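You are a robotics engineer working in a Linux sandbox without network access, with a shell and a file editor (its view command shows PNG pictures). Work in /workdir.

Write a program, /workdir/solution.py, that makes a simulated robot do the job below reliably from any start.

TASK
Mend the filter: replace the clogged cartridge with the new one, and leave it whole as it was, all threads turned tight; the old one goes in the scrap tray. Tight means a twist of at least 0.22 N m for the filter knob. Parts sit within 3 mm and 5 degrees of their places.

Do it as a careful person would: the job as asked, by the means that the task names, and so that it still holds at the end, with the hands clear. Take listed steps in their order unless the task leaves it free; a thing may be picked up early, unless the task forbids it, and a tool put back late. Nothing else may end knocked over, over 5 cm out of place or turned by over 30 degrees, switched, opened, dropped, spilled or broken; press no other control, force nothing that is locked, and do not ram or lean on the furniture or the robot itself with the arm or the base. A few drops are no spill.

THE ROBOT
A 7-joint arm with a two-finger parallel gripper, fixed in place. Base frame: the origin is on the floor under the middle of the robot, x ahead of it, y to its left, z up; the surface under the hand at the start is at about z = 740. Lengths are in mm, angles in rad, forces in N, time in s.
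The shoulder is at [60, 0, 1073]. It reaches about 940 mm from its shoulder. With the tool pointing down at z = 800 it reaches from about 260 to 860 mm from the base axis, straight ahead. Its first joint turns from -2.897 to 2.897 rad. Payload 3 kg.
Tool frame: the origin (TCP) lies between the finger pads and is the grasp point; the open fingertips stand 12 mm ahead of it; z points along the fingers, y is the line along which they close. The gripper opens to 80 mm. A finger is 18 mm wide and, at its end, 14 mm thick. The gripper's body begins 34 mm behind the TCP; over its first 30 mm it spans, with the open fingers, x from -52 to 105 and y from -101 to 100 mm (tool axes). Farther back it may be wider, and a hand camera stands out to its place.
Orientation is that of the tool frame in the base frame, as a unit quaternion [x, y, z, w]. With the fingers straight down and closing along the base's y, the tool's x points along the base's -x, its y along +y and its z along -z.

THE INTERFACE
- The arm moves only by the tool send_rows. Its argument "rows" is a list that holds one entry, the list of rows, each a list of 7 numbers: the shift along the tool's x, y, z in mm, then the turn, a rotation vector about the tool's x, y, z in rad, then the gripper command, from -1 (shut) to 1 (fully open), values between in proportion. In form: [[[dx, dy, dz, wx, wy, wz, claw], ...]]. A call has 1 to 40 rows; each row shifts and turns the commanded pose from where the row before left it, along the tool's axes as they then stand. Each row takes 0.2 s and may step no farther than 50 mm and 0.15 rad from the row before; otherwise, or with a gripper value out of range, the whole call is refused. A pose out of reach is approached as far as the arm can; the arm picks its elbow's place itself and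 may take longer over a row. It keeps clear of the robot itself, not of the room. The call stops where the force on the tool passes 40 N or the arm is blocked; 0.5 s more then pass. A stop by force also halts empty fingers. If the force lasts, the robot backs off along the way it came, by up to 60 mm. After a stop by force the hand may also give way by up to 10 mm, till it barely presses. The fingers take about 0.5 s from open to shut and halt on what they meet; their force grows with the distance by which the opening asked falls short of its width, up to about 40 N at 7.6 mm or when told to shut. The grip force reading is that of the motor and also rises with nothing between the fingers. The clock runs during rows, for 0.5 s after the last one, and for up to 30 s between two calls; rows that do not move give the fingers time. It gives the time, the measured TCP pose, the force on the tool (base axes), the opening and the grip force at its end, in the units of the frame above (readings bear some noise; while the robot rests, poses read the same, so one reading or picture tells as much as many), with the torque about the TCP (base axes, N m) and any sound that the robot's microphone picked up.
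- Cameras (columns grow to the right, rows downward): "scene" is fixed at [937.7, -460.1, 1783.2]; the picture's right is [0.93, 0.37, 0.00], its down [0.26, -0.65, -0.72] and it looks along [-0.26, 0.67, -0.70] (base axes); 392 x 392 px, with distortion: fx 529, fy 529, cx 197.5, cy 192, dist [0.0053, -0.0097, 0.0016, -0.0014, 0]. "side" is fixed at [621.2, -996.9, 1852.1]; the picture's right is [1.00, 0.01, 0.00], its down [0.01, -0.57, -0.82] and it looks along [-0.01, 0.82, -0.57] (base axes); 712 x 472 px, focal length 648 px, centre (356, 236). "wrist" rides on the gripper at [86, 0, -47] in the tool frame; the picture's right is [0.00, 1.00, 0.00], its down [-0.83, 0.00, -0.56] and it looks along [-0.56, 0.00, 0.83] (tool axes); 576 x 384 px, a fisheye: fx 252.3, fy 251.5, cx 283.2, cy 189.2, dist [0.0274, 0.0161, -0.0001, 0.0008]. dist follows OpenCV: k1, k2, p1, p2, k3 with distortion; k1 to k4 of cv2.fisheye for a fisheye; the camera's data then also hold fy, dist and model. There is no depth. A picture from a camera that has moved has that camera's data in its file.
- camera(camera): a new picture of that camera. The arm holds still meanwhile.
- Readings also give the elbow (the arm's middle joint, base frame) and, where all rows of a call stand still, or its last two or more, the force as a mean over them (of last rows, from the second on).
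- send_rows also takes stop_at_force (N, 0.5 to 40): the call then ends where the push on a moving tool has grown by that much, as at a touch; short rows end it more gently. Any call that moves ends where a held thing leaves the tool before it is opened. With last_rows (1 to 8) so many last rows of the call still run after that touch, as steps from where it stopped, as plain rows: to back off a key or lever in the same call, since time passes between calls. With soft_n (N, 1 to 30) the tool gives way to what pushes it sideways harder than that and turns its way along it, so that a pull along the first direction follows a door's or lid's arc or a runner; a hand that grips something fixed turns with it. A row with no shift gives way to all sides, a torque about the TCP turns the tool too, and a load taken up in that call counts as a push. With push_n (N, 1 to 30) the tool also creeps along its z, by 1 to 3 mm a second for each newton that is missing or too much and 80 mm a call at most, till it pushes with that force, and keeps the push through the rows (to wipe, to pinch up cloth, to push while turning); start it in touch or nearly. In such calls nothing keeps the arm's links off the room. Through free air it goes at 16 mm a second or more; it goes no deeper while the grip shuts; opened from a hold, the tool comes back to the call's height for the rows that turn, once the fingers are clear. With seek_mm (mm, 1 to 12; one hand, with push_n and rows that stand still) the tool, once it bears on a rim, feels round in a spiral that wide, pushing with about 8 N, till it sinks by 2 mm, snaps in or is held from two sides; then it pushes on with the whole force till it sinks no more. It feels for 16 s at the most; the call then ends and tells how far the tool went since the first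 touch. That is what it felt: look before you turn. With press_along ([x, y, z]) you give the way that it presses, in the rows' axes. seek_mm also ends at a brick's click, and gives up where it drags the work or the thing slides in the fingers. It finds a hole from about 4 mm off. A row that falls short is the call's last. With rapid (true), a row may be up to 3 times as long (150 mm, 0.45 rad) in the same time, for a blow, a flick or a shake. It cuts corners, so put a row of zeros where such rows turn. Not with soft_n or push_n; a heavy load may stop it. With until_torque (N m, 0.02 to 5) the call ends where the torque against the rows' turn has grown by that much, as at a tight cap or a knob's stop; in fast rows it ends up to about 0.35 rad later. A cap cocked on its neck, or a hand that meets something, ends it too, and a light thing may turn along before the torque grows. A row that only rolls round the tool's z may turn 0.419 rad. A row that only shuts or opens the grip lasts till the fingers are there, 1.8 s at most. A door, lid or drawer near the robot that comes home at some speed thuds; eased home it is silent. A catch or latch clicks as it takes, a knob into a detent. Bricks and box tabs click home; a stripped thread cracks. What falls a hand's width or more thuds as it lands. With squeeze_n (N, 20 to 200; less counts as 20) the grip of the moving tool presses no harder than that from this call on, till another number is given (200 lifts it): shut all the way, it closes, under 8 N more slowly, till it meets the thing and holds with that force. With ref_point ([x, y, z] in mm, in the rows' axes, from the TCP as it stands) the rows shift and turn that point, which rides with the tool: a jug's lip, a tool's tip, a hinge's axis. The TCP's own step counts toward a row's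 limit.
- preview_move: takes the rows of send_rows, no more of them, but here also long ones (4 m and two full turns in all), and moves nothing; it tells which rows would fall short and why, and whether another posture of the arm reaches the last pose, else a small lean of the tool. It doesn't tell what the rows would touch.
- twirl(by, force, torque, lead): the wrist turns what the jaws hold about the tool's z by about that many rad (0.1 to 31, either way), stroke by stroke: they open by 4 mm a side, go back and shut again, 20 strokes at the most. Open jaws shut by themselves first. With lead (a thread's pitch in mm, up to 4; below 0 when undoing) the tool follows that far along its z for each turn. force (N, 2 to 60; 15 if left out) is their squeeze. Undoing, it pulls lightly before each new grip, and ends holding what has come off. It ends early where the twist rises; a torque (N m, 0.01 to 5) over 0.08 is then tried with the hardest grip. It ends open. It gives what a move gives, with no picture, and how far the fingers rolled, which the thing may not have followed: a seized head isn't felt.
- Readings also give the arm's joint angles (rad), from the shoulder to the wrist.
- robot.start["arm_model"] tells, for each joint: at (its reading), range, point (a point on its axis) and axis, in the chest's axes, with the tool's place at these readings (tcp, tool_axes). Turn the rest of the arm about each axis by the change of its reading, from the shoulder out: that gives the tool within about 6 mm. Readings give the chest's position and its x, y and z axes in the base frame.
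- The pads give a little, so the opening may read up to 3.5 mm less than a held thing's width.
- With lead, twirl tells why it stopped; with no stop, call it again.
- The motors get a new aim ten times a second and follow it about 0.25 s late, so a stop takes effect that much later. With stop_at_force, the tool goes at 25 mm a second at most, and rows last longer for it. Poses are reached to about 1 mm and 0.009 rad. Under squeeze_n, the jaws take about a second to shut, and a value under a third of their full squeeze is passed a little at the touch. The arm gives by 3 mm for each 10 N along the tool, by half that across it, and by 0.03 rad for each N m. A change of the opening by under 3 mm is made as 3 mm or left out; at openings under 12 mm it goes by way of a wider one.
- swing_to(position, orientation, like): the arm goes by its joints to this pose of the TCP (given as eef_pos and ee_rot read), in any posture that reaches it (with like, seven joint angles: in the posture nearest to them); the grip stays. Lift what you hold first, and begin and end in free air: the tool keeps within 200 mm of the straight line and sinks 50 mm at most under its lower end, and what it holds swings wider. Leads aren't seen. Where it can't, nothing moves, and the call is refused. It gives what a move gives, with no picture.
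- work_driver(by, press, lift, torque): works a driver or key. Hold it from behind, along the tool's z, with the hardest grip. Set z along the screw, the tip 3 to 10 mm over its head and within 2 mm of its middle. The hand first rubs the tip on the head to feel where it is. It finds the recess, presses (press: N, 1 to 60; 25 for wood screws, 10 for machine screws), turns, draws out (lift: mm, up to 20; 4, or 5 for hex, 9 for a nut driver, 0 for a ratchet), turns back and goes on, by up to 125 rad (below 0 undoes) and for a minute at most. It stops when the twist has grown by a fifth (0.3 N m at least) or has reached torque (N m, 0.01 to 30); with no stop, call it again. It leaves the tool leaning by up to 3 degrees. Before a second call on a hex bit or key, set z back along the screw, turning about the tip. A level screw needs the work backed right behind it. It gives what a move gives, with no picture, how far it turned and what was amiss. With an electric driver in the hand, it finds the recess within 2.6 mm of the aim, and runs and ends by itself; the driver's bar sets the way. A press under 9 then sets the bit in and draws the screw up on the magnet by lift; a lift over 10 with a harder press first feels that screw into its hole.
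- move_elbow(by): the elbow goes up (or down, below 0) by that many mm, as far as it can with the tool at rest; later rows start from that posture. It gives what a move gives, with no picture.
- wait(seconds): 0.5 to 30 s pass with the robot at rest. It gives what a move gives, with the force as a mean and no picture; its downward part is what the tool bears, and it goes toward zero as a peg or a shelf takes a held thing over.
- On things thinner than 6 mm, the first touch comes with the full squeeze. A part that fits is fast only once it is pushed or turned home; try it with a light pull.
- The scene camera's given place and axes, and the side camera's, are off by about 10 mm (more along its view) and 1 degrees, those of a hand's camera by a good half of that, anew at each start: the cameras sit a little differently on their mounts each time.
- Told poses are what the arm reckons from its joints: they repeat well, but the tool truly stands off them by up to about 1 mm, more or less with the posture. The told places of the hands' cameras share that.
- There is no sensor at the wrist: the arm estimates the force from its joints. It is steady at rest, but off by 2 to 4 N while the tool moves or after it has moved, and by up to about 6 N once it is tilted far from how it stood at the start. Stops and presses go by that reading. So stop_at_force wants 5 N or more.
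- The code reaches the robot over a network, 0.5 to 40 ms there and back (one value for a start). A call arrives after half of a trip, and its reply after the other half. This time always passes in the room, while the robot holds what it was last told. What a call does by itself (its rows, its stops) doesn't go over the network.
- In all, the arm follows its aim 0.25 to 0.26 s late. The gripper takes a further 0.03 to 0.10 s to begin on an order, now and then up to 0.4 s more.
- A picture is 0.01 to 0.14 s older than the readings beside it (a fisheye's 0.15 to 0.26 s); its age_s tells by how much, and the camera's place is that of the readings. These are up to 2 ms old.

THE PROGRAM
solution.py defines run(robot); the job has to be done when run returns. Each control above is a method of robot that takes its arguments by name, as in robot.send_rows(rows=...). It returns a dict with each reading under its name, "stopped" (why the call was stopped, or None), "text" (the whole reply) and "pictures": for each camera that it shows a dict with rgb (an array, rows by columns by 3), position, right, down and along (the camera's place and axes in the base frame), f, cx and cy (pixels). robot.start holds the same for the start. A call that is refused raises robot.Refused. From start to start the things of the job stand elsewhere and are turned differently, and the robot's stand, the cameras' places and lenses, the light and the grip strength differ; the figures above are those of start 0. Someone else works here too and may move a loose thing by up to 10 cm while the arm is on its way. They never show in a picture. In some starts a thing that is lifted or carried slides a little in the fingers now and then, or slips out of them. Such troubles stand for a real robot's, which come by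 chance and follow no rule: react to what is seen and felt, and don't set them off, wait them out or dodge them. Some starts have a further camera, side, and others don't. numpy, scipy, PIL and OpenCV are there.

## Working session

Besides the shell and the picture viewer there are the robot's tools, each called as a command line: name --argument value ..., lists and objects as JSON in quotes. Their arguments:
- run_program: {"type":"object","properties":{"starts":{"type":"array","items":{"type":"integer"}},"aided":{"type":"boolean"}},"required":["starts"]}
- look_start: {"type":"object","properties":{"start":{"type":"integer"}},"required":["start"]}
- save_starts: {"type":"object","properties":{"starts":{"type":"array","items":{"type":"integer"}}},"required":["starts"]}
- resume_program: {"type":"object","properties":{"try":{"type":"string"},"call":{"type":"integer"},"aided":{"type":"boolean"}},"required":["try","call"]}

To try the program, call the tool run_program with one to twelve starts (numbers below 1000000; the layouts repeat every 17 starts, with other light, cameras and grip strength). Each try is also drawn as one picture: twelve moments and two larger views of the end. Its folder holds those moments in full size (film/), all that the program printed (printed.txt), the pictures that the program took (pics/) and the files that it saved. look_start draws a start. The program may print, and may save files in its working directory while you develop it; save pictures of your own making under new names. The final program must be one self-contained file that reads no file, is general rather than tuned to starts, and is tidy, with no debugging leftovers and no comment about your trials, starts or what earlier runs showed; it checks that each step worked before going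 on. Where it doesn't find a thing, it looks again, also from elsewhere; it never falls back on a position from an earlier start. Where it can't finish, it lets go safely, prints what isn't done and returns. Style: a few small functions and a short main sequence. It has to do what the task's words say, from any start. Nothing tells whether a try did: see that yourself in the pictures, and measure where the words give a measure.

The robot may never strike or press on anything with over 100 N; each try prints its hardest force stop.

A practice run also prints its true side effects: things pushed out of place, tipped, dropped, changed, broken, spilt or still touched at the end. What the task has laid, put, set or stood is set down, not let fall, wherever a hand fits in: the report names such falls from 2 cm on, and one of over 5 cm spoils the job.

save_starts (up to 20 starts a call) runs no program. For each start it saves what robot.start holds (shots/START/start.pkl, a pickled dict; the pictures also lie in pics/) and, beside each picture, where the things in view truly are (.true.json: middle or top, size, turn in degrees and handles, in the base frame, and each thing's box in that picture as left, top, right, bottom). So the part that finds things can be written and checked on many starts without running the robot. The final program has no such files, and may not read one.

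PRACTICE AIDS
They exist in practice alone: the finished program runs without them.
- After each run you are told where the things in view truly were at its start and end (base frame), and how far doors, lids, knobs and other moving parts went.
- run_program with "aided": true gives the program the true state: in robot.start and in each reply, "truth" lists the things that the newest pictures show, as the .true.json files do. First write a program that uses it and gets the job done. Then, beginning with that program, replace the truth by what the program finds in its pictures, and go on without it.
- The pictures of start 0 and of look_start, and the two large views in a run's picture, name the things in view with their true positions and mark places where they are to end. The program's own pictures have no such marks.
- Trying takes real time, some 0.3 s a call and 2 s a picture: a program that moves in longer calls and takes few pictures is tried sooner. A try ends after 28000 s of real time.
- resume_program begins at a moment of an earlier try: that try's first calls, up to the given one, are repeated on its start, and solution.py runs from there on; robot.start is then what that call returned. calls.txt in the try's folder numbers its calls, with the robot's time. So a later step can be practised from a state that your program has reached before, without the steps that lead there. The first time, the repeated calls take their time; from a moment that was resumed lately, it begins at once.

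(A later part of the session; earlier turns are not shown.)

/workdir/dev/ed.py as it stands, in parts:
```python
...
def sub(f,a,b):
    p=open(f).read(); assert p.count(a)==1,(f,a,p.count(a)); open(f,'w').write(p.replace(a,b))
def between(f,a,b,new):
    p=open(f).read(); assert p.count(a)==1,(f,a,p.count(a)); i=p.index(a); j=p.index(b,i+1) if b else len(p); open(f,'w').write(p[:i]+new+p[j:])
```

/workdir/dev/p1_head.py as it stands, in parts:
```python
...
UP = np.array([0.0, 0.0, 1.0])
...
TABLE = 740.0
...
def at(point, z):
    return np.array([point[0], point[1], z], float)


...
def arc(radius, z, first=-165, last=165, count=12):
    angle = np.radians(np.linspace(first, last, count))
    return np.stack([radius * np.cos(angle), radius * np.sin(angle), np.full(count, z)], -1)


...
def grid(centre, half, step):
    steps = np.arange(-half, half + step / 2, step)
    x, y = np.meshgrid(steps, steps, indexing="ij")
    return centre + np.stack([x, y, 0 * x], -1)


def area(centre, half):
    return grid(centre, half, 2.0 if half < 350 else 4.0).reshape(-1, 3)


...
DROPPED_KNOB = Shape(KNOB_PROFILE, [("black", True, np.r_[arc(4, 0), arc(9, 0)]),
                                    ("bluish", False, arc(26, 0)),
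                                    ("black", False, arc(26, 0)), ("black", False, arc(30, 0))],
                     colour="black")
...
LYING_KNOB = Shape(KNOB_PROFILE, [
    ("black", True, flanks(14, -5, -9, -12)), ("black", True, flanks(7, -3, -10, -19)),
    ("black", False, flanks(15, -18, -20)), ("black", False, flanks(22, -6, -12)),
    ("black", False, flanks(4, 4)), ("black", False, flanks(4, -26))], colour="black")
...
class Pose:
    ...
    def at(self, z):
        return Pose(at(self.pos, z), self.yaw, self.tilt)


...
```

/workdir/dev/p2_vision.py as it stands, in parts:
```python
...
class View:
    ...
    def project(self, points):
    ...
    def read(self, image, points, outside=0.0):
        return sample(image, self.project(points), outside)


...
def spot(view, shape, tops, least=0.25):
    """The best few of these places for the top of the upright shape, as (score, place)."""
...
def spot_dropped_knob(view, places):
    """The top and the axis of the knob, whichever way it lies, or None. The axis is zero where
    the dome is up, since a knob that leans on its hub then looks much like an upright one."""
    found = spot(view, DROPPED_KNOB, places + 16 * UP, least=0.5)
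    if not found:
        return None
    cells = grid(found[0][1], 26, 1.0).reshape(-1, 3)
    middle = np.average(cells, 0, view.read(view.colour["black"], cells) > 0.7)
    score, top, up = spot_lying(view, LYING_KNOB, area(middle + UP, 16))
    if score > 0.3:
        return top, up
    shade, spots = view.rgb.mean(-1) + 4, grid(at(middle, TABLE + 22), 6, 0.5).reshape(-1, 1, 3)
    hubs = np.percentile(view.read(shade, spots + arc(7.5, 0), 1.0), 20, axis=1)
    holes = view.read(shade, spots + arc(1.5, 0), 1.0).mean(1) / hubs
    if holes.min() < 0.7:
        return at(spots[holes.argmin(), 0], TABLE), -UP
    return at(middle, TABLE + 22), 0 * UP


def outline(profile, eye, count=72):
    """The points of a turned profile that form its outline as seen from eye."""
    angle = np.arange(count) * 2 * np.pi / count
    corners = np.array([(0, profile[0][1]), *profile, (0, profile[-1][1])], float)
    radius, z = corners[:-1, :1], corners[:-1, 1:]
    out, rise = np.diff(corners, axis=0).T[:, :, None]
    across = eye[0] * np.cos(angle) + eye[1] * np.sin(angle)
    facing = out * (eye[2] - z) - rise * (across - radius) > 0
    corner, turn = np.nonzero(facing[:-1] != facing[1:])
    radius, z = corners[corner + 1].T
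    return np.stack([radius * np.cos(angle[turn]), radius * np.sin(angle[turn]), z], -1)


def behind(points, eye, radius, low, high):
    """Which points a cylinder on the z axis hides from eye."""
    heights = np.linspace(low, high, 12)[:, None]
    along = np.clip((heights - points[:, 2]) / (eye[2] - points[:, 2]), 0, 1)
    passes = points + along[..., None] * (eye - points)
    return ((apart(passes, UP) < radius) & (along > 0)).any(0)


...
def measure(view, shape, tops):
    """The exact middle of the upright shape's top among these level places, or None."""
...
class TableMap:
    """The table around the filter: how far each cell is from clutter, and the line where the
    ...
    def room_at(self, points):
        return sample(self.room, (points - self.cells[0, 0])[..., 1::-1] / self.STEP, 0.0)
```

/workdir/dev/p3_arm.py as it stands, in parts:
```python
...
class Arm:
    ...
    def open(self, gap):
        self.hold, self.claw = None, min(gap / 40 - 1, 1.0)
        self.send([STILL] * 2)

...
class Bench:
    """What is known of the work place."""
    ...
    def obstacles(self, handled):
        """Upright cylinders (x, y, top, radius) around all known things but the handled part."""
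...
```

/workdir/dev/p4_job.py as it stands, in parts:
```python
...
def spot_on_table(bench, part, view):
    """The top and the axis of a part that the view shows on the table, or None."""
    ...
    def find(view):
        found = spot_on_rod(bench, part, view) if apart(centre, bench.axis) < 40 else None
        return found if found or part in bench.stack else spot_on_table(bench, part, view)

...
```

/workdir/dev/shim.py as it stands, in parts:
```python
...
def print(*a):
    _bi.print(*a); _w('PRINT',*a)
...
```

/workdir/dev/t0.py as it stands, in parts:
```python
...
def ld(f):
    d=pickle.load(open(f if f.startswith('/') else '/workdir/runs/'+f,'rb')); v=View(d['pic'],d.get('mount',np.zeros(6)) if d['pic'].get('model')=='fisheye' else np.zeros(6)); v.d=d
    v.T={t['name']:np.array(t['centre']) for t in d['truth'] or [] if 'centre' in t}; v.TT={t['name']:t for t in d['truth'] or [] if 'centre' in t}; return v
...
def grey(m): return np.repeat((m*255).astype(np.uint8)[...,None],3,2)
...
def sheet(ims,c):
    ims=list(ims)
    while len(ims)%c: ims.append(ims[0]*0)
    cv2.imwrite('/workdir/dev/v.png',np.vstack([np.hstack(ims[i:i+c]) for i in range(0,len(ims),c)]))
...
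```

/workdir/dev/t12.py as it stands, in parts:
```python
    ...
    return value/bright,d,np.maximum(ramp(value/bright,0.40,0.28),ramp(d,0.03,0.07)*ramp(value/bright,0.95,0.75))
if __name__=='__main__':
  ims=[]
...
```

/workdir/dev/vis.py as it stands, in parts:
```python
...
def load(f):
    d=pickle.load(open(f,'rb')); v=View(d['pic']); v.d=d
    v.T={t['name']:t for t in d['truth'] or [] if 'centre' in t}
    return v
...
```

```bash
cd /workdir/dev && cat p4_job.py; cat shim.py; cat build.sh
```

```text
# ---------------------------------------------------------------- finding

def fixed_views(arm):
    return [arm.look(camera) for camera in ("scene", "side") if camera in arm.robot.start["pictures"]]


def filter_guesses(arm):
    """Places where the filter may be: first from the fixed cameras, then all round the robot."""
    found = [guess for view in fixed_views(arm)
             for guess in spot(view, WHOLE_FILTER, area(at(SHOULDER, LID_TOP), 950))]
    yield from (place for _, place in sorted(found, key=lambda guess: -guess[0])[:3])
    for angle in azimuth(arm.pos) + np.array([0, -0.5, -1, -1.5, 0.5, 1]):
        yield at(SHOULDER + 680 * heading(angle), LID_TOP)


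def overview(bench, place):
    """A picture of the table around place, from high up."""
    bench.arm.travel(bench.viewpoint(place - 170 * heading(azimuth(place)), TABLE + 390))
    return bench.arm.look()


def calibrate_on_lid(bench, lid):
    """Look at the lid from several poses to learn where the wrist camera truly is."""
    arm, yaw = bench.arm, azimuth(lid)
    views, lids = [], []
    for back, left, height, turn in ((0, 0, 128, 0), (0, 0, 48, 0), (60, 0, 58, 0), (20, 60, 68, 0),
                                     (20, -60, 68, 0), (0, 0, 68, -1.4), (0, 0, 68, 1.6),
                                     (0, 0, 68, 3.1)):
        pos = at(lid, LID_TOP + height) - back * heading(yaw) + left * heading(yaw + np.pi / 2)
        (arm.move if views else arm.travel)(Pose(pos, yaw + turn))
        views.append(arm.look())
        found = spot(views[-1], KNOBBED_LID, area(lid, 130), least=0.4)
        if not found or views[1:] and apart(found[0][1], lid) > 30:
            raise Trouble("the filter's lid is not where it was seen")
        lids.append(found[0][1])
        lid = lids[0]
    mount, axis, share = calibrate(views, lids)
    if share < 0.8:
        raise Trouble("the views of the lid do not agree")
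    arm.mount, bench.axis, bench.spout = mount, axis, spout_heading(views, axis)


def survey(bench):
    """Find the filter, calibrate the wrist camera, and map the table with tray and cartridge."""
    bench.arm.open(80)
    for guess in filter_guesses(bench.arm):
        view = overview(bench, guess)
        found = spot(view, WHOLE_FILTER, area(guess, 290), least=0.35)
        if found:
            break
    else:
        raise Trouble("the filter is not to be seen")
    bench.table = TableMap(view, found[0][1])
    calibrate_on_lid(bench, found[0][1])
    view, axis, new = overview(bench, bench.axis), bench.axis, bench.new
    places = area(at(axis, TABLE + new.height), 380)
    bench.tray = search(bench, "scrap tray", axis, lambda v: spot_tray(v, axis, 520), view)
    new.top = search(bench, new.name, axis, lambda v: measure(v, new.shape, places), view)
    bench.table = TableMap(view, axis, [(axis, 80, KNOB_TOP), (new.top, 34, new.top[2]),
                                        (bench.tray.mean(0), 100, TRAY_RIM)])


def glance(bench, view):
    """Note where the view shows the tray and the standing parts, as they may have been moved."""
    for part in bench.loose_parts():
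        top = measure(view, part.shape, area(part.top, 110)) if part.upright else None
        part.top = part.top if top is None else top
    rim = None if bench.tray is None else spot_tray(view, bench.tray.mean(0), 220)
    bench.tray = bench.tray if rim is None else rim


def search(bench, name, centre, find, view=None):
    """What find gives for the view at hand, or else for views from over and around centre."""
    found = view and find(view)
    for far, angle in [(0, 0), *product((170, 340), (np.pi, 1.7, -1.7, 2.4, -2.4))]:
        if found is None:
            place = centre + far * heading(azimuth(centre) + angle)
            bench.arm.travel(bench.viewpoint(place, TRAVEL + (40 if far else 0)))
            view = bench.arm.look()
            found = find(view)
            if not bench.arm.hold:
                glance(bench, view)
    if found is None:
        raise Trouble(f"the {name} is not to be seen")
    return found


def find_filter(bench, view):
    """Note where the open filter's axis now is."""
    shape, z = [(BARE_RING, RING_TOP), (FILLED_RING, RING_TOP), (LID, LID_TOP)][len(bench.stack)]
    places = area(at(bench.axis, z), 130)
    bench.axis = search(bench, "filter", bench.axis, lambda v: measure(v, shape, places), view)


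def spot_on_rod(bench, part, view):
    """The top and the axis of a part that the view shows on the rod, or None."""
    shape, z = (KNOBBED_LID, LID_TOP) if part is bench.knob else (part.shape, part.home)
    axis = measure(view, shape, area(at(bench.axis, z), 130))
    if axis is None:
        return None
    bench.axis = axis
    bench.stack += [] if part in bench.stack else [part]
    return at(axis, part.home), UP


def spot_on_table(bench, part, view):
    """The top and the axis of a part that the view shows on the table, or None."""
    places = area(at(view.pos, TABLE), 330)
    places = places[bench.table.before(places) > 10]
    if part is bench.knob and not part.upright:
        return spot_dropped_knob(view, places[bench.table.room_at(places) > 0])
    top = measure(view, part.shape, places + part.height * UP)
    if top is not None or part.upright:
        return None if top is None else (top, UP)
    places = places + part.width / 2 * UP
    for x, y, z, radius in bench.obstacles(part):
        if radius > 15:
            places = places[~behind(places - (x, y, 0), view.pos - (x, y, 0), radius, TABLE, z)]
    score, top, up = spot_lying(view, part.lying, places)
    if score < 0.25:
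        return None
    foot = top - part.height * up
    if part is not bench.housing and (top + foot - 2 * part.top + 500 * part.up) @ up < 0:
        return foot, -up       # a cartridge's ends look alike, but it topples with its top outward
    return top, up


def find_part(bench, part, view=None):
    """Note where the part now is, how it lies, and whether it is on the rod."""
    centre = bench.axis if part in bench.stack else part.middle

    def find(view):
        found = spot_on_rod(bench, part, view) if apart(centre, bench.axis) < 40 else None
        return found if found or part in bench.stack else spot_on_table(bench, part, view)

    part.top, part.up = search(bench, part.name, centre, find, view)


def check_hold(arm, view):
    """See how the held part sits in the fingers, since it may have slid."""
    hold = arm.hold
    if hold.part.shape is KNOB or hold.turn:
        return
    best, most = None, 0.45
    for slide, swing in [(s, w) for s in (0, 4, 8, -4, -8) for w in (0, -0.15, 0.15)]:
        lean = lean_of(arm.yaw, arm.tilt - hold.tilt + swing)
        pose, share = fit(view, hold.part.shape, np.r_[arm.held_top() - slide * UP, lean[:2]],
                          (2, 2, 2, 0.05, 0.05))
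        if share > most + 0.05:
            best, most = pose, share
        if most > 0.75:
            break
    if best is not None:
        hold.offset = (best[:3] - arm.pos) @ arm.axes * [1, 0, 1]
        hold.tilt = arm.tilt - best[3:] @ lean_of(arm.yaw, 1)[:2]


# ---------------------------------------------------------------- handling

def reach_down(arm, pose, part, slack=4):
    """Lower the open fingers round a part from just above it."""
    arm.move(pose.at(pose.pos[2] + 35), within=1.0)
    if arm.lower(pose, pose.pos[2]) and arm.pos[2] > pose.pos[2] + slack:
        raise Trouble(f"the fingers met something beside the {part.name}")


def approach(bench, part, tilts):
    """Bring the open fingers round an upright part, looking once more from just above it."""
    arm = bench.arm
    arm.open(part.width + PLAY)
    for _ in range(4):
        aim = part.top
        pose, _ = bench.choose(part, grips(part, tilts))
        arm.travel(pose.at(aim[2] + 50))
        find_part(bench, part, arm.look())
        if np.linalg.norm(part.top - aim) < 8 and arm.pos[2] < aim[2] + 55:
            pose.pos = part.top - part.depth * UP
            return reach_down(arm, pose, part)
    raise Trouble(f"the {part.name} does not stay in view")


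def grasp(bench, part, hold=None):
    arm = bench.arm
    arm.shut(SQUEEZE)
    if not part.width - 6 < arm.gap < part.width + 3:
        raise Trouble(f"the fingers missed the {part.name}")
    arm.hold = hold or Hold(part, (part.top - arm.pos) @ arm.axes * [1, 0, 1], arm.tilt)
    if part in bench.stack:
        bench.stack.remove(part)


def pick(bench, part):
    approach(bench, part, TILTS)
    grasp(bench, part)


def carry(bench, floor):
    """Take the held part over the point floor and see how it is held; gives the picture."""
    arm = bench.arm
    poses = [arm.hold.resting(floor, yaw) for yaw in azimuth(floor) + TURNS]
    goal, = bench.choose(arm.hold.part, [(arm.turn_to(pose) / 6, pose) for pose in poses])
    *via, end = bench.low_way(goal)
    arm.move(end, via)
    view = arm.look()
    check_hold(arm, view)
    return view


def release(arm):
    part = arm.hold.part
    part.top, part.up = arm.held_top(), arm.held_up()
    arm.open(part.width + PLAY)
    arm.move(arm.pose().at(arm.pos[2] + 45), within=6)


def stand(bench, floor):
    """Set the held part down on the point floor, over which it hangs, and let go."""
    arm, part = bench.arm, bench.arm.hold.part
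    pose = arm.hold.resting(floor, arm.yaw)
    arm.move(pose.at(max(arm.pos[2], pose.pos[2] + 10)))
    if not arm.lower(pose, pose.pos[2] - 15, pose.pos[2]) or arm.pos[2] > pose.pos[2] + 12:
        raise Trouble(f"the {part.name} did not come to rest where it should")
    release(arm)


def park(bench):
    floor = bench.free_spot(bench.arm.hold.part)
    carry(bench, floor)
    stand(bench, floor)


def look_down_on(bench, part):
    """Look at a part from straight above till it is seen at rest."""
    for _ in range(4):
        aim = part.middle
        bench.arm.travel(bench.viewpoint(aim + 40 * heading(azimuth(aim)), TABLE + 190))
        find_part(bench, part, bench.arm.look())
        if apart(part.middle, aim) < 8 and bench.arm.pos[2] < TABLE + 200:
            return
    raise Trouble(f"the {part.name} does not stay in view")


def pat(bench, knob):
    """Touch the knob's dome with the shut fingers, which rights it if it leans on its hub."""
    arm, knob.up = bench.arm, UP
    pose, _ = bench.choose(knob, grips(knob, TILTS))
    pose.pos = knob.top - 12 * pose.axes[:, 2]
    arm.shut(SQUEEZE)
    arm.travel(pose.at(pose.pos[2] + 40))
    arm.lower(pose, pose.pos[2] + 1, step=2)
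    arm.rise()


def stand_up(bench, part):
    """Find a part, and put it back on its foot if it has fallen over."""
    arm = bench.arm
    find_part(bench, part)
    for _ in range(8):
        if not part.upright:
            look_down_on(bench, part)
        if part.upright:
            return
        if part.up.any():
            pose, hold = bench.choose(part, grips(part, TILTS))
            arm.open(part.width + PLAY)
            arm.travel(pose.at(pose.pos[2] + 60))
            reach_down(arm, pose, part, slack=part.width / 3)
            grasp(bench, part, hold)
            park(bench)
            part.doubt()
        else:
            pat(bench, part)
            find_part(bench, part)
    raise Trouble(f"the {part.name} does not stay upright")


def make_room(bench, part):
    """Move away any tall part that stands close to a part on the table."""
    for other in set(bench.loose_parts()) & {bench.housing, bench.new} - {part}:
        if apart(other.top, part.middle) < 150:
            stand_up(bench, other)
            pick(bench, other)
            park(bench)


def put_on_rod(bench):
    """Lower the held part over the rod as far as it goes by its weight, and let go."""
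    arm, part = bench.arm, bench.arm.hold.part
    seat = part.home - part.height
    for _ in range(4):
        aim = bench.axis
        view = carry(bench, at(aim, seat))
        if arm.hold.offset[2] > 1:
            raise Trouble(f"the {part.name} has slid to the fingertips")
        find_filter(bench, view)
        if apart(bench.axis, aim) < 8 and apart(arm.held_top(), aim) < 15:
            break
    else:
        raise Trouble("the filter does not stay in view")
    pose = arm.hold.resting(at(bench.axis, seat), arm.yaw)
    arm.move(pose.at(pose.pos[2] + ROD_TOP + 10 - seat), within=0.8)
    for _ in range(3):
        arm.lower(pose, pose.pos[2] - 6, pose.pos[2])
        if arm.held_top()[2] > part.home + 3:
            check_hold(arm, arm.look())
        if arm.held_top()[2] < part.home + 3:
            break
        if arm.feel_in() and part is bench.knob and arm.held_top()[2] < part.home + 10:
            break
        pose.pos = at(arm.pos, pose.pos[2])
    else:
        raise Trouble(f"the {part.name} does not go down on the rod")
    release(arm)


def unscrew(bench):
    """Undo the knob and keep hold of it."""
    arm, knob = bench.arm, bench.knob
    approach(bench, knob, [0.0])
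    for _ in range(4):
        arm.twirl(by=-25, lead=-PITCH)
        if "come off" in arm.stopped:
            break
    else:
        raise Trouble("the knob does not come off")
    knob.top, knob.home, bench.wound = arm.pos + knob.depth * UP, KNOB_TOP + THREAD, 0.0
    grasp(bench, knob)


def screw_down(bench):
    """Run the knob down its thread till it meets the lid."""
    arm = bench.arm
    approach(bench, bench.knob, [0.0])
    for _ in range(4):
        bench.wound += arm.twirl(by=14, lead=PITCH, torque=0.15)
        if arm.stopped:
            break
    if not arm.stopped or bench.wound / (2 * np.pi) * PITCH < 0.7 * THREAD:
        unscrew(bench)
        raise Trouble("the knob did not take the thread")
    bench.knob.home = KNOB_TOP
    bench.knob.top[2] = KNOB_TOP


def tighten(bench):
    """Turn the knob tight, bearing down on it so that the loose filter does not turn along."""
    arm = bench.arm
    approach(bench, bench.knob, [0.0])
    start, twists = arm.pose(), [0.0]
    for _ in range(16):
        if arm.yaw < start.yaw - 1.0:
            arm.move(start, within=1)
        arm.shut(200)
        arm.send([(0, 0, 2, 0, 0, 0)] * 5 + [(0, 0, 0, 0, 0, 0.025)] * 4 + [STILL] * 2)
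        held = arm.twist
        arm.send([(0, 0, -5, 0, 0, 0)] * 2)
        arm.open(bench.knob.width + PLAY)
        twists.append(held - arm.twist)
        if np.mean(twists[-2:]) > TIGHT:
            return
    raise Trouble("the knob does not get tight")


# ---------------------------------------------------------------- the job

def take_off(bench, part):
    """See to it that a part of the filter stands on the table."""
    stand_up(bench, part)
    if part in bench.stack:
        if part is bench.knob:
            unscrew(bench)
        else:
            pick(bench, part)
        park(bench)


def scrap(bench, part):
    """Stand a part in the scrap tray, unless it is there already."""
    find_part(bench, part)
    if apart(part.middle, bench.tray.mean(0)) < 25:
        return
    stand_up(bench, part)
    pick(bench, part)
    for _ in range(4):
        aim = bench.tray.mean(0)
        view = carry(bench, aim)
        bench.tray = search(bench, "scrap tray", aim, lambda v: spot_tray(v, aim, 300), view)
        if apart(bench.arm.held_top(), bench.tray.mean(0)) < 15:
            return stand(bench, at(bench.tray.mean(0), TRAY_FLOOR))
    raise Trouble("the scrap tray does not stay in view")


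def put_on(bench, part):
    """Fetch a part, put it on the rod, and see that it is there."""
    stand_up(bench, part)
    pick(bench, part)
    put_on_rod(bench)
    find_part(bench, part)
    if part not in bench.stack:
        raise Trouble(f"the {part.name} is not on the rod")


def screw_on(bench, knob):
    if not bench.wound:
        put_on(bench, knob)
    screw_down(bench)
    tighten(bench)


def free_hand(bench):
    """Put down whatever is held and take the open hand up out of the way."""
    arm = bench.arm
    if arm.hold:
        park(bench)
    if arm.claw == -1:
        arm.open(arm.gap + PLAY)
    arm.rise()


def persist(bench, name, step, *parts):
    """Do a step, afresh after each trouble; tells whether it got done."""
    for attempt in range(ATTEMPTS):
        try:
            bench.variety = 0.7 * (attempt > 1)
            if attempt:
                free_hand(bench)
                for part in set(parts) & set(bench.loose_parts()):
                    part.doubt()
                    if attempt > 1:
                        make_room(bench, part)
            step(bench, *parts)
            return True
        except (Trouble, bench.arm.robot.Refused) as trouble:
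            print(f"Trying to {name}: {trouble}")
    return False


def run(robot):
    bench = Bench(Arm(robot))
    steps = [("find the parts", survey),
             ("take the knob off", take_off, bench.knob),
             ("take the housing off", take_off, bench.housing),
             ("scrap the clogged cartridge", scrap, bench.old),
             ("fit the new cartridge", put_on, bench.new),
             ("put the housing on", put_on, bench.housing),
             ("screw the knob on", screw_on, bench.knob)]
    while steps and persist(bench, *steps[0]):
        steps.pop(0)
    persist(bench, "free the hand", free_hand)
    if steps:
        print("Not done:", ", ".join(step[0] for step in steps))
    else:
        print("The filter has its new cartridge and is closed tight; the old one is in the tray.")


# ======== development shim ========
import pickle as _pk, traceback as _tb, time as _time, builtins as _bi
_log=open('log.txt','w')
def _w(*a):
    _bi.print(*a,file=_log); _log.flush()
def print(*a):
    _bi.print(*a); _w('PRINT',*a)
np.set_printoptions(precision=2,suppress=True,linewidth=200)
_SH={'filter knob':'K','clear filter housing':'H','clogged cartridge':'O','cartridge':'N','scrap tray':'T'}
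class _Proxy:
    def __init__(s,r): s.r=r; s.start=r.start; s.Refused=r.Refused; s.n=0; s.last=r.start
    def __getattr__(s,name):
        f=getattr(s.r,name)
        def g(**kw):
            s.n+=1
            try: r=f(**kw)
            except s.Refused as e: _w('REFUSED',name,e); raise
            o={k:v for k,v in kw.items() if k!='rows'}
            if 'rows' in kw: R=np.array(kw['rows'][0]); o=f"{len(R)}r {R[:,:3].sum(0).round(1)} c{R[-1,6]:.2f} {o or ''}"
            if name=='preview_move': _w('  #%d preview'%s.n,r['text']); return r
            extra=[l for l in r['text'].split('\n') if not l.startswith(('mean force','t:','eef_pos','ee_rot','wrist_','finger_','joint','elbow','chest','truth')) and l.strip() and name!='camera' and (r['stopped'] or '~~')[:20] not in l]
            if name=='camera': _w('  #%d'%s.n,'camera',kw['camera'])
            else: s.last=r; _w('  #%d'%s.n,name[:4],o,'t%.1f'%r['t'],r['eef_pos'],'F',r['wrist_force'],'Tz',r['wrist_torque'][2],'gap',r['finger_gap'],'STOP '+r['stopped'].replace('the force on the tool changed by as much as was asked','touch').split('; the commanded')[0][:150] if r['stopped'] else '',' | '.join(extra)[:300])
            if name=='camera':
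                pic=r['pictures'][kw['camera']]
                _pk.dump(dict(pic=pic,truth=r.get('truth'),p=np.array(s.last['eef_pos']),R=Rotation.from_quat(s.last['ee_rot']).as_matrix(),gap=s.last['finger_gap'],mount=_B[0].arm.mount if _B else np.zeros(6)),open('c%03d.pkl'%s.n,'wb'))
                if r.get('truth'): _w('     TRUE',' '.join('%s%s y%s t%s'%(_SH[t['name']],t['centre'],t.get('yaw'),t.get('tilt')) for t in r['truth'] if t['name'] in _SH and 'centre' in t))
            return r
        return g
_B=[]
def _dump():
    b=_B[0]; parts={k:getattr(b,k) for k in ('knob','housing','old','new')}; name=lambda p:[k for k,v in parts.items() if v is p][0]; h=b.arm.hold
    _pk.dump(dict(parts={k:{a:x for a,x in p.__dict__.items() if a not in('shape','lying')} for k,p in parts.items()},stack=[name(p) for p in b.stack],axis=b.axis,spout=b.spout,tray=b.tray,wound=b.wound,
        table=b.table and b.table.__dict__,mount=b.arm.mount,claw=b.arm.claw,hold=h and (name(h.part),h.offset,h.tilt,h.turn)),open('state%03d.st'%b.arm.robot.n,'wb'))
def _restore(robot,f):
    d=_pk.load(open(f,'rb')); b=Bench(Arm(_Proxy(robot)))
    for k,p in d['parts'].items(): getattr(b,k).__dict__.update(p)
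    b.stack=[getattr(b,k) for k in d['stack']]; b.axis,b.spout,b.tray=d['axis'],d['spout'],d['tray']
    b.wound=d.get('wound',0.0); b.table=TableMap.__new__(TableMap); b.table.__dict__.update(d['table']); b.arm.mount=d['mount']; b.arm.claw=d['claw']
    if d['hold']: b.arm.hold=Hold(getattr(b,d['hold'][0]),*d['hold'][1:])
    return b
def _short(x):
    if isinstance(x,(Part,)): return x.name
    if isinstance(x,Shape): return [k for k,v in globals().items() if v is x][0]
    if isinstance(x,list) and x and isinstance(x[0],Pose): return ' '.join('%.0f'%(p.pos[2]-740) for p in x)
    if isinstance(x,Hold): return 'Hold(%s %s tilt %.0f turn %.0f)'%(x.part.name,x.offset.round(1),np.degrees(x.tilt),np.degrees(x.turn))
    if isinstance(x,(Bench,Arm,View,list)) or callable(x) or hasattr(x,'gi_frame'): return '.'
    if isinstance(x,np.ndarray) and x.shape==(40,3): return 'rim%s'%x.mean(0).round(1)
    if isinstance(x,np.ndarray) and x.size>8: return '[..]'
    if isinstance(x,Pose): return 'Pose(%s yaw-az %.0f tilt %.0f)'%(x.pos.round(1),np.degrees(x.yaw-azimuth(x.pos)),np.degrees(x.tilt))
    if isinstance(x,tuple): return '('+','.join(_short(y) for y in x)+')'
    return str(x)
def _wrap(f,enter=False,after=None):
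    import functools
    @functools.wraps(f)
    def g(*a,**k):
        if enter: _w('>>',f.__name__,*[_short(x) for x in a]); _dump()
        r=f(*a,**k)
        if not enter: _w('   =',f.__name__,*[_short(x) for x in a],'->',_short(r),after(*a) if after else '')
        return r
    return g
for _n in 'survey take_off scrap put_on screw_on screw_down tighten unscrew free_hand park put_on_rod stand grasp pat look_down_on make_room'.split():
    if _n in globals(): globals()[_n]=_wrap(globals()[_n],True)
for _n in 'calibrate spot_tray spout_heading spot_on_rod spot_on_table spot_lying spot_dropped_knob find_filter'.split():
    if _n in globals(): globals()[_n]=_wrap(globals()[_n])
find_filter=_wrap(find_filter.__wrapped__,after=lambda b,*a:b.axis)
check_hold=_wrap(check_hold,after=lambda arm,*a:'offset %s tilt %.1f'%(arm.hold.offset,np.degrees(arm.hold.tilt)))
Bench.choose=_wrap(Bench.choose); Bench.low_way=_wrap(Bench.low_way,after=lambda b,g:''); Bench.free_spot=_wrap(Bench.free_spot)
_init=Bench.__init__
def _i(s,arm): _init(s,arm); _B.append(s)
Bench.__init__=_i
_run=run
def run(robot):
    t=_time.time()
    try: _run(_Proxy(robot))
    except Exception: _w(_tb.format_exc()); raise
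    finally: _w('real %.0f s, cpu %.0f'%(_time.time()-t,_time.process_time()))
#!/bin/bash
cd /workdir/dev
cat p1_head.py p2_vision.py p3_arm.py p4_job.py > final.py
if [ "$1" = final ]; then cp final.py ../solution.py; else cat final.py shim.py $2 > ../solution.py; fi
python -c "compile(open('/workdir/solution.py').read(),'s','exec')"; wc -l final.py
```

```bash
cd /workdir/dev && cat t0.py ed.py t14.py x_knob.py; ls; ls ../runs | tail -30; cat sum.py
```

```text
import pickle,glob,json,time,sys
exec(open('/workdir/dev/final.py').read())
sys.path.insert(0,'/workdir/dev'); from mont import tile
np.set_printoptions(precision=1,suppress=True,linewidth=200)
def ld(f):
    d=pickle.load(open(f if f.startswith('/') else '/workdir/runs/'+f,'rb')); v=View(d['pic'],d.get('mount',np.zeros(6)) if d['pic'].get('model')=='fisheye' else np.zeros(6)); v.d=d
    v.T={t['name']:np.array(t['centre']) for t in d['truth'] or [] if 'centre' in t}; v.TT={t['name']:t for t in d['truth'] or [] if 'centre' in t}; return v
def save(ims,cols=3,sc=1): cv2.imwrite('/workdir/dev/v.png',tile(ims,cols,int(576*sc),int(384*sc)))
def bgr(v): return np.ascontiguousarray(v.d['pic']['rgb'][:,:,::-1])
def grey(m): return np.repeat((m*255).astype(np.uint8)[...,None],3,2)
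def zoomto(v,im,c,h=75,n=300):
    u=v.project(np.array(c,float)); r=np.linalg.norm(v.project(np.array(c,float)+h*v.axes[:,0])-u); k=n/2/r
    return cv2.warpAffine(im,np.array([[k,0,n/2-u[0]*k],[0,k,n/2-u[1]*k]]),(n,n),flags=cv2.INTER_CUBIC)
def sheet(ims,c):
    ims=list(ims)
    while len(ims)%c: ims.append(ims[0]*0)
    cv2.imwrite('/workdir/dev/v.png',np.vstack([np.hstack(ims[i:i+c]) for i in range(0,len(ims),c)]))
def shares(v,shape,top,up):
    return [round(float(mark_scores(v,Shape(shape.profile,[m]),np.array([top],float),up)[0]),2) for m in shape.marks]
H='/workdir/dev/p1_head.py'; V='/workdir/dev/p2_vision.py'; A='/workdir/dev/p3_arm.py'; J='/workdir/dev/p4_job.py'; S='/workdir/dev/shim.py'
def sub(f,a,b):
    p=open(f).read(); assert p.count(a)==1,(f,a,p.count(a)); open(f,'w').write(p.replace(a,b))
def between(f,a,b,new):
    p=open(f).read(); assert p.count(a)==1,(f,a,p.count(a)); i=p.index(a); j=p.index(b,i+1) if b else len(p); open(f,'w').write(p[:i]+new+p[j:])
exec(open('/workdir/dev/t0.py').read())
import re
_sl=spot_lying
def spot_lying(*a):
    global S; r=_sl(*a); S=r[0]; return r
for d in sorted(glob.glob('/workdir/runs/018*')):
    t=open(d+'/log.txt').read()
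    for n in re.findall(r'#(\d+) camera',t[t.find('EXP'):]) if 'EXP' in t else []:
        v=ld(d+'/c%03d.pkl'%int(n)); k=v.TT.get('filter knob'); s=pickle.load(open(sorted(glob.glob(d+'/state*'))[-1],'rb'))
        T=TableMap.__new__(TableMap); T.__dict__.update(s['table']); P=area(at(v.pos,TABLE),330); P=P[(T.before(P)>10)&(T.room_at(P)>0)]; S=0
        r=spot_dropped_knob(v,P)
        print(d.split('_')[1],n,'z%.0f'%(v.pos[2]-740),k and (k['centre'],k['tilt']),'->',r and ((r[0]-r[1]*11).round(),r[1]),'%.2f'%S)

def _blob(b,v,F,half=260):
    cells=grid(at(F,TABLE+17),half,1.5); m=(v.read(v.colour['grey']*(1-v.colour['blue']*0)*(np.arange(384)[:,None]<v.finger_row-10),cells)>0.5)
    m&=(b.table.room_at(cells)>0)
    m=ndimage.binary_opening(m,iterations=2); lab,n=ndimage.label(m); best=None
    for i in range(1,n+1):
        P=cells[lab==i]; A=len(P)*2.25; c=P.mean(0); w,V=np.linalg.eigh(np.cov(P[:,:2].T))
        if 400<A<1400 and w[1]<150 and apart(c,b.axis)>70 and apart(c,b.new.top)>60 and (best is None or apart(c,F)<apart(best[0],F)): best=(c,np.arctan2(V[1,0],V[0,0]),A,np.sqrt(w))
    return best
def run(robot):
    rng=np.random.default_rng(int(abs(robot.start['eef_pos'][0])*10))
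    b=Bench(Arm(_Proxy(robot))); arm=b.arm
    survey(b); find_part(b,b.knob); unscrew(b); arm.hold=None; arm.rise()
    F=b.free_spot(b.knob); F=F+(F-at(b.axis,TABLE))*0.15
    for k in range(12):
        yaw=azimuth(F)+rng.uniform(-0.6,0.6)
        if k%3==2 and t0>0.4:
            arm.travel(Pose(at(F,TABLE+60),yaw,-0.873)); arm.lower(Pose(F,yaw,-0.873),TABLE+17); _w('EXP set down'); arm.open(70); arm.rise()
        else:
            H=rng.choice([60,100,170]); t=rng.uniform(-0.7,0.5)
            arm.travel(Pose(at(F,TABLE+H),yaw,t)); _w('EXP drop',H,t); arm.claw=0.6
            arm.send([(rng.uniform(-12,12),rng.uniform(-12,12),0,0,0,0)]*2+[STILL]*8); arm.rise()
        arm.open(70)
        for off in (0,-150):
            arm.travel(b.viewpoint(F+off*heading(azimuth(F)),TRAVEL+40)); r=_blob(b,arm.look(),F)
            if r: break
        if not r: _w('EXP lost'); return
        c=r[0]; y=azimuth(c)
        arm.move(b.viewpoint(c,TABLE+190)); r=_blob(b,arm.look(),c,60) or r
        _w('EXP over',arm.robot.n,*r[0][:2].round(1),r[2],r[3])
        arm.move(b.viewpoint(c+75*heading(y),TABLE+170)); r=_blob(b,arm.look(),c,60) or r
        _w('EXP plumb',arm.robot.n,*r[0][:2].round(1),r[2],r[3])
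        c=r[0]; y=r[1]+np.pi*np.round((y-r[1])/np.pi) if r[3][1]>1.25*r[3][0] else y
        if apart(c,b.axis)<150 or apart(c,b.new.top)<140 or apart(c,b.tray.mean(0))<100: _w('EXP too near'); return
        t0=0.52 if k%3==1 else 0.0
        arm.move(Pose(at(c,TABLE+60),y,t0)); arm.lower(Pose(c,y,t0),TABLE+17.5); arm.shut(30); _w('EXP gap',arm.gap); arm.rise(TABLE+80)
KV.pkl
M.pkl
MM.pkl
arm2.py
bak
base.py
build.sh
cal.py
e1.py
e2.py
e3.py
ed.py
final.py
final_013.py
geo.py
geo2.py
geo3.py
ls.py
m_scene.png
m_sidea.png
m_sideb.png
m_wrista.png
m_wristb.png
mont.py
p1_head.py
p2_vision.py
p3_arm.py
p4_job.py
shim.py
show.py
sum.py
t0.py
t1.py
t10.py
t11.py
t12.py
t13.py
t14.py
t2.py
t3.py
t4.py
t5.py
t6.py
t7.py
t8.py
t9.py
top.py
v.png
vis.py
x_env.py
x_knob.py
zoom.py
014_start24
014_start25
014_start26
014_start27
014_start28
014_start6
015_start23
016_start0
017_start0
017_start14
017_start18
017_start19
017_start20
017_start23
017_start25
017_start27
017_start6
017_start8
018_start1
018_start10
018_start11
018_start12
018_start2
018_start26
018_start27
018_start3
018_start4
018_start5
018_start7
018_start9
import sys,glob,re
for d in sorted(sum([glob.glob('/workdir/runs/%s*'%a) for a in sys.argv[1:]],[]),key=lambda d:(d.split('/')[-1][:3],int(d.split('start')[1].split('_')[0]))):
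    L=open(d+'/log.txt').read().split('\n'); o=[]; step=''; tw=[]; prev=None
    for i,l in enumerate(L):
        if re.match('>> (take_off|scrap|put_on|tighten) ',l): step=l.split()[1] if 'tighten' in l else l.split()[1][:3]+'-'+l.split()[3][:4]
        if re.match('>> (pat|make_room|grasp.*Hold)',l): o.append('   '+l[:150])
        if 'left the tool' in l or ('STOP' in l and not re.search('touch|come off|twist at|it sank',l)): o.append('   '+l.strip()[:220])
        if 'seek_mm' in l: o.append('   seek %s %s'%(step,l[l.index('STOP'):][:170] if 'STOP' in l else l))
        if l.startswith('PRINT') and 'closed tight' not in l: o.append('  '+l)
        m=re.search(r'check_hold.*offset \[(.*)\] tilt (\S+)',l)
        if m: o.append('H %s:%s/%s'%(step[:9],','.join('%.1f'%float(x) for x in m.group(1).split()[::2]),m.group(2)))
        if 'Traceback' in l or 'REFUSED' in l: o.append(l)
        if step=='tighten' and ' send ' in l:
            tz=float(re.search(r'Tz (\S+)',l).group(1))
            if re.search(r' 1\dr .*c-1',l): prev=tz
            elif prev is not None and 'c0.' in l: tw.append(round(prev-tz,2)); prev=None
    print(d.split('/')[-1],L[-2],'twists',tw)
    print('   '+' '.join(x[2:] for x in o if x[0]=='H'))
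    for x in o:
        if x[0]!='H': print(x)
```

```bash
cd /workdir/dev && cat > e4.py <<'EOF'
from ed import *
between(V,'    score, top, up = spot_lying(view, LYING_KNOB','\n\ndef outline','''    shade, spots = view.rgb.mean(-1) + 4, grid(at(middle, TABLE + 22), 6, 0.5).reshape(-1, 1, 3)
    hubs = np.percentile(view.read(shade, spots + arc(7.5, 0), 1.0), 20, axis=1)
    holes = view.read(shade, spots + arc(1.5, 0), 1.0).mean(1) / hubs
    if holes.min() < 0.7:
        return at(spots[holes.argmin(), 0], TABLE), -UP
    score, top, up = spot_lying(view, LYING_KNOB, area(middle + UP, 16))
    return (top, up) if score > 0.55 else (at(middle, TABLE + 22), 0 * UP)
''')
between(J,'    if part is bench.knob and not part.upright:\n        return spot_dropped','    score, top, up = spot_lying(view, part.lying','''    if part.upright or part is not bench.knob:
        top = measure(view, part.shape, places + part.height * UP)
        if top is not None or part.upright:
            return None if top is None else (top, UP)
    places = places + part.width / 2 * UP
    for x, y, z, radius in bench.obstacles(part):
        if radius > 15:
            places = places[~behind(places - (x, y, 0), view.pos - (x, y, 0), radius, TABLE, z)]
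    if part is bench.knob:
        return spot_dropped_knob(view, places[bench.table.room_at(places) > 0])
''')
sub(V,'spot(view, DROPPED_KNOB, places + 16 * UP, least=0.5)','spot(view, DROPPED_KNOB, places, least=0.5)')
EOF
python e4.py && ./build.sh && cat > t14.py <<'EOF'
exec(open('/workdir/dev/t0.py').read())
import re
_sl=spot_lying
def spot_lying(*a):
    global S; r=_sl(*a); S=r[0]; return r
class R: pass
def restore(f):
    d=pickle.load(open(f,'rb')); b=Bench(None)
    for k,p in d['parts'].items(): getattr(b,k).__dict__.update(p)
    b.stack=[getattr(b,k) for k in d['stack']]; b.axis,b.spout,b.tray=d['axis'],d['spout'],d['tray']
    b.table=TableMap.__new__(TableMap); b.table.__dict__.update(d['table']); return b
if __name__=='__main__':
  for d in sorted(glob.glob('/workdir/runs/018*')):
    t=open(d+'/log.txt').read()
    for n in re.findall(r'#(\d+) camera',t[t.find('EXP'):]) if 'EXP' in t else []:
        v=ld(d+'/c%03d.pkl'%int(n)); k=v.TT.get('filter knob'); b=restore(sorted(glob.glob(d+'/state*'))[-1]); S=0
        b.knob.up=0*UP; b.stack=[b.old,b.housing]; b.knob.top=b.axis
        r=spot_on_table(b,b.knob,v)
        print(d.split('_')[1],n,'z%.0f'%(v.pos[2]-740),k and (k['centre'],k['tilt']),'->',r and ((r[0]-(r[1] if r[1].any() else UP)*11).round(),r[1]),'%.2f'%S)
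EOF
python t14.py
```

```text
1265 final.py
start1 51 z356 None -> (array([334., 430., 751.]), array([-0., -0., -1.])) 0.00
start1 53 z237 None -> (array([334., 430., 751.]), array([-0., -0., -1.])) 0.00
start1 55 z218 None -> (array([334., 430., 751.]), array([-0., -0., -1.])) 0.00
start10 50 z360 ([636.0, 34.0, 754.0], 41) -> (array([635.,  36., 760.]), array([0.6, 0.8, 0. ])) 0.86
start10 52 z240 ([636.0, 34.0, 754.0], 41) -> (array([634.,  35., 759.]), array([0.7, 0.8, 0. ])) 0.75
start10 54 z220 ([636.0, 34.0, 754.0], 41) -> (array([635.,  37., 751.]), array([0., 0., 0.])) 0.31
start10 67 z359 ([637.0, 29.0, 758.0], 90) -> (array([636.,  32., 760.]), array([-0.9,  0.4,  0. ])) 0.69
start10 69 z358 ([637.0, 29.0, 758.0], 90) -> (array([633.,  30., 759.]), array([-0.9,  0.4,  0. ])) 0.76
start10 71 z241 ([637.0, 29.0, 758.0], 90) -> (array([852., 112., 751.]), array([0., 0., 0.])) 0.11
start10 73 z221 ([637.0, 29.0, 758.0], 90) -> (array([850., 112., 751.]), array([0., 0., 0.])) 0.10
start11 51 z353 ([195.0, -46.0, 64.0], 90) -> (array([645., 148., 751.]), array([0., 0., 0.])) 0.11
start11 53 z353 ([195.0, -46.0, 64.0], 90) -> None 0.00
start12 50 z359 ([462.0, 144.0, 751.0], 180) -> (array([460., 144., 751.]), array([-0., -0., -1.])) 0.00
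start12 52 z240 ([462.0, 144.0, 751.0], 180) -> (array([461., 144., 751.]), array([-0., -0., -1.])) 0.00
start12 54 z221 ([462.0, 144.0, 751.0], 180) -> (array([462., 144., 751.]), array([-0., -0., -1.])) 0.00
start12 67 z359 None -> (array([375., 176., 751.]), array([-0., -0., -1.])) 0.00
start12 69 z241 None -> (array([376., 176., 751.]), array([-0., -0., -1.])) 0.00
start12 71 z220 None -> (array([376., 176., 751.]), array([-0., -0., -1.])) 0.00
start12 87 z359 ([464.0, 213.0, 758.0], 90) -> (array([462., 213., 760.]), array([-1. , -0.1,  0. ])) 0.77
start12 89 z359 ([464.0, 213.0, 758.0], 90) -> (array([459., 211., 751.]), array([0., 0., 0.])) 0.48
start2 49 z367 None -> (array([ 366., -313.,  751.]), array([-0., -0., -1.])) 0.00
start2 51 z249 None -> (array([ 366., -314.,  751.]), array([-0., -0., -1.])) 0.00
start2 53 z228 None -> (array([ 366., -314.,  751.]), array([-0., -0., -1.])) 0.00
start2 66 z366 ([495.0, -397.0, 751.0], 0) -> (array([ 491., -393.,  751.]), array([0., 0., 0.])) 0.46
start2 68 z248 ([495.0, -397.0, 751.0], 0) -> (array([ 492., -394.,  751.]), array([0., 0., 0.])) 0.17
start2 70 z229 ([495.0, -397.0, 751.0], 0) -> (array([ 494., -395.,  751.]), array([0., 0., 0.])) 0.19
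start26 49 z359 None -> (array([578., -17., 751.]), array([-0., -0., -1.])) 0.00
start26 51 z242 None -> (array([579., -17., 751.]), array([-0., -0., -1.])) 0.00
start26 53 z222 None -> (array([579., -17., 751.]), array([-0., -0., -1.])) 0.00
start26 66 z360 ([550.0, 73.0, 751.0], 180) -> (array([549.,  72., 751.]), array([-0., -0., -1.])) 0.00
start26 68 z242 ([550.0, 73.0, 751.0], 180) -> (array([550.,  72., 751.]), array([-0., -0., -1.])) 0.00
start26 70 z222 ([550.0, 73.0, 751.0], 180) -> (array([549.,  73., 751.]), array([-0., -0., -1.])) 0.00
start26 86 z361 ([623.0, 109.0, 758.0], 90) -> (array([621., 109., 760.]), array([-1. ,  0.3,  0. ])) 0.95
start26 88 z360 ([623.0, 109.0, 758.0], 90) -> (array([619., 109., 751.]), array([0., 0., 0.])) 0.39
start3 48 z355 ([848.0, 86.0, 751.0], 180) -> (array([837.,  82., 751.]), array([0., 0., 0.])) 0.24
start3 50 z236 ([848.0, 86.0, 751.0], 180) -> (array([847.,  85., 751.]), array([-0., -0., -1.])) 0.00
start3 52 z218 ([848.0, 86.0, 751.0], 180) -> (array([846.,  85., 751.]), array([-0., -0., -1.])) 0.00
start4 49 z347 ([626.0, 210.0, 754.0], 41) -> (array([623., 208., 751.]), array([0., 0., 0.])) 0.26
start4 51 z229 ([626.0, 210.0, 754.0], 41) -> (array([623., 208., 751.]), array([0., 0., 0.])) 0.29
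start4 53 z210 ([626.0, 210.0, 754.0], 41) -> (array([624., 210., 751.]), array([0., 0., 0.])) 0.37
start5 50 z358 ([459.0, 193.0, 754.0], 41) -> (array([456., 192., 751.]), array([0., 0., 0.])) 0.36
start5 52 z241 ([459.0, 193.0, 754.0], 41) -> (array([454., 193., 751.]), array([0., 0., 0.])) 0.10
start5 54 z221 ([459.0, 193.0, 754.0], 41) -> (array([455., 193., 751.]), array([0., 0., 0.])) 0.21
start5 67 z359 ([568.0, 79.0, 751.0], 180) -> (array([567.,  78., 751.]), array([-0., -0., -1.])) 0.00
start5 69 z241 ([568.0, 79.0, 751.0], 180) -> (array([567.,  79., 751.]), array([-0., -0., -1.])) 0.00
start5 71 z221 ([568.0, 79.0, 751.0], 180) -> (array([567.,  79., 751.]), array([-0., -0., -1.])) 0.00
start5 89 z358 ([598.0, 185.0, 754.0], 40) -> (array([595., 184., 751.]), array([0., 0., 0.])) 0.49
start5 91 z359 ([598.0, 185.0, 754.0], 40) -> (array([592., 184., 751.]), array([0., 0., 0.])) 0.34
start5 93 z240 ([598.0, 185.0, 754.0], 40) -> (array([595., 185., 751.]), array([0., 0., 0.])) 0.47
start5 95 z221 ([598.0, 185.0, 754.0], 40) -> (array([598., 185., 751.]), array([0., 0., 0.])) 0.24
start5 108 z359 ([433.0, 309.0, 751.0], 180) -> (array([432., 308., 751.]), array([-0., -0., -1.])) 0.00
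start5 110 z241 ([433.0, 309.0, 751.0], 180) -> (array([432., 308., 751.]), array([-0., -0., -1.])) 0.00
start5 112 z220 ([433.0, 309.0, 751.0], 180) -> (array([432., 308., 751.]), array([-0., -0., -1.])) 0.00
start7 50 z357 ([533.0, -520.0, 11.0], 180) -> (array([754., 175., 759.]), array([ 1. , -0.3,  0. ])) 0.65
start7 52 z356 ([533.0, -520.0, 11.0], 180) -> None 0.00
```

```bash
cd /workdir/dev && cat > t15.py <<'EOF'
__name__='x'; exec(open('/workdir/dev/t14.py').read())
ims=[]
for d,n,p in (('10',71,(852,112,756)),('11',51,(645,148,756)),('7',50,(754,175,756))):
    D='/workdir/runs/018_start'+d; v=ld(D+'/c%03d.pkl'%n); b=restore(sorted(glob.glob(D+'/state*'))[-1])
    print(b.new.top,b.axis,v.T, b.table.room_at(np.array([p],float)))
    im=bgr(v).copy(); u=v.project(np.array(p,float)); cv2.circle(im,tuple(u.astype(int)),14,(0,0,255),1); ims+=[im,grey(v.colour['black'])]
sheet(ims,2)
EOF
python t15.py
```

```text
[865.6  99.5 838. ] [703.3 230.4 872. ] {'cartridge': array([866.,  98., 789.]), 'clear filter housing': array([704., 230., 818.]), 'filter knob': array([637.,  29., 758.]), 'clogged cartridge': array([703., 230., 813.]), 'filter base': array([711., 225., 813.]), 'filter leaflet': array([961., 374., 873.]), 'torch canister': array([905.,  14., 775.]), 'scrap tray': array([579., 479., 752.]), 'syrup caddy leaflet': array([722., 616., 873.]), 'torch basket': array([965., -53., 775.]), 'yellow syrup bottle': array([1068.,  544.,  803.])} [11.]
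[663.5 147.4 838. ] [633.5 300.  872. ] {'cartridge': array([663., 149., 789.]), 'clear filter housing': array([633., 300., 818.]), 'filter knob': array([195., -46.,  64.]), 'clogged cartridge': array([633., 300., 813.]), 'filter base': array([641., 295., 813.]), 'scrap tray': array([509., 506., 752.])} [12.2]
[782.4 171.7 838. ] [703. 301. 872.] {'cartridge': array([782., 172., 789.]), 'clear filter housing': array([703., 300., 818.]), 'filter knob': array([ 533., -520.,   11.]), 'clogged cartridge': array([703., 300., 813.]), 'filter base': array([711., 295., 813.])} [2.9]
```

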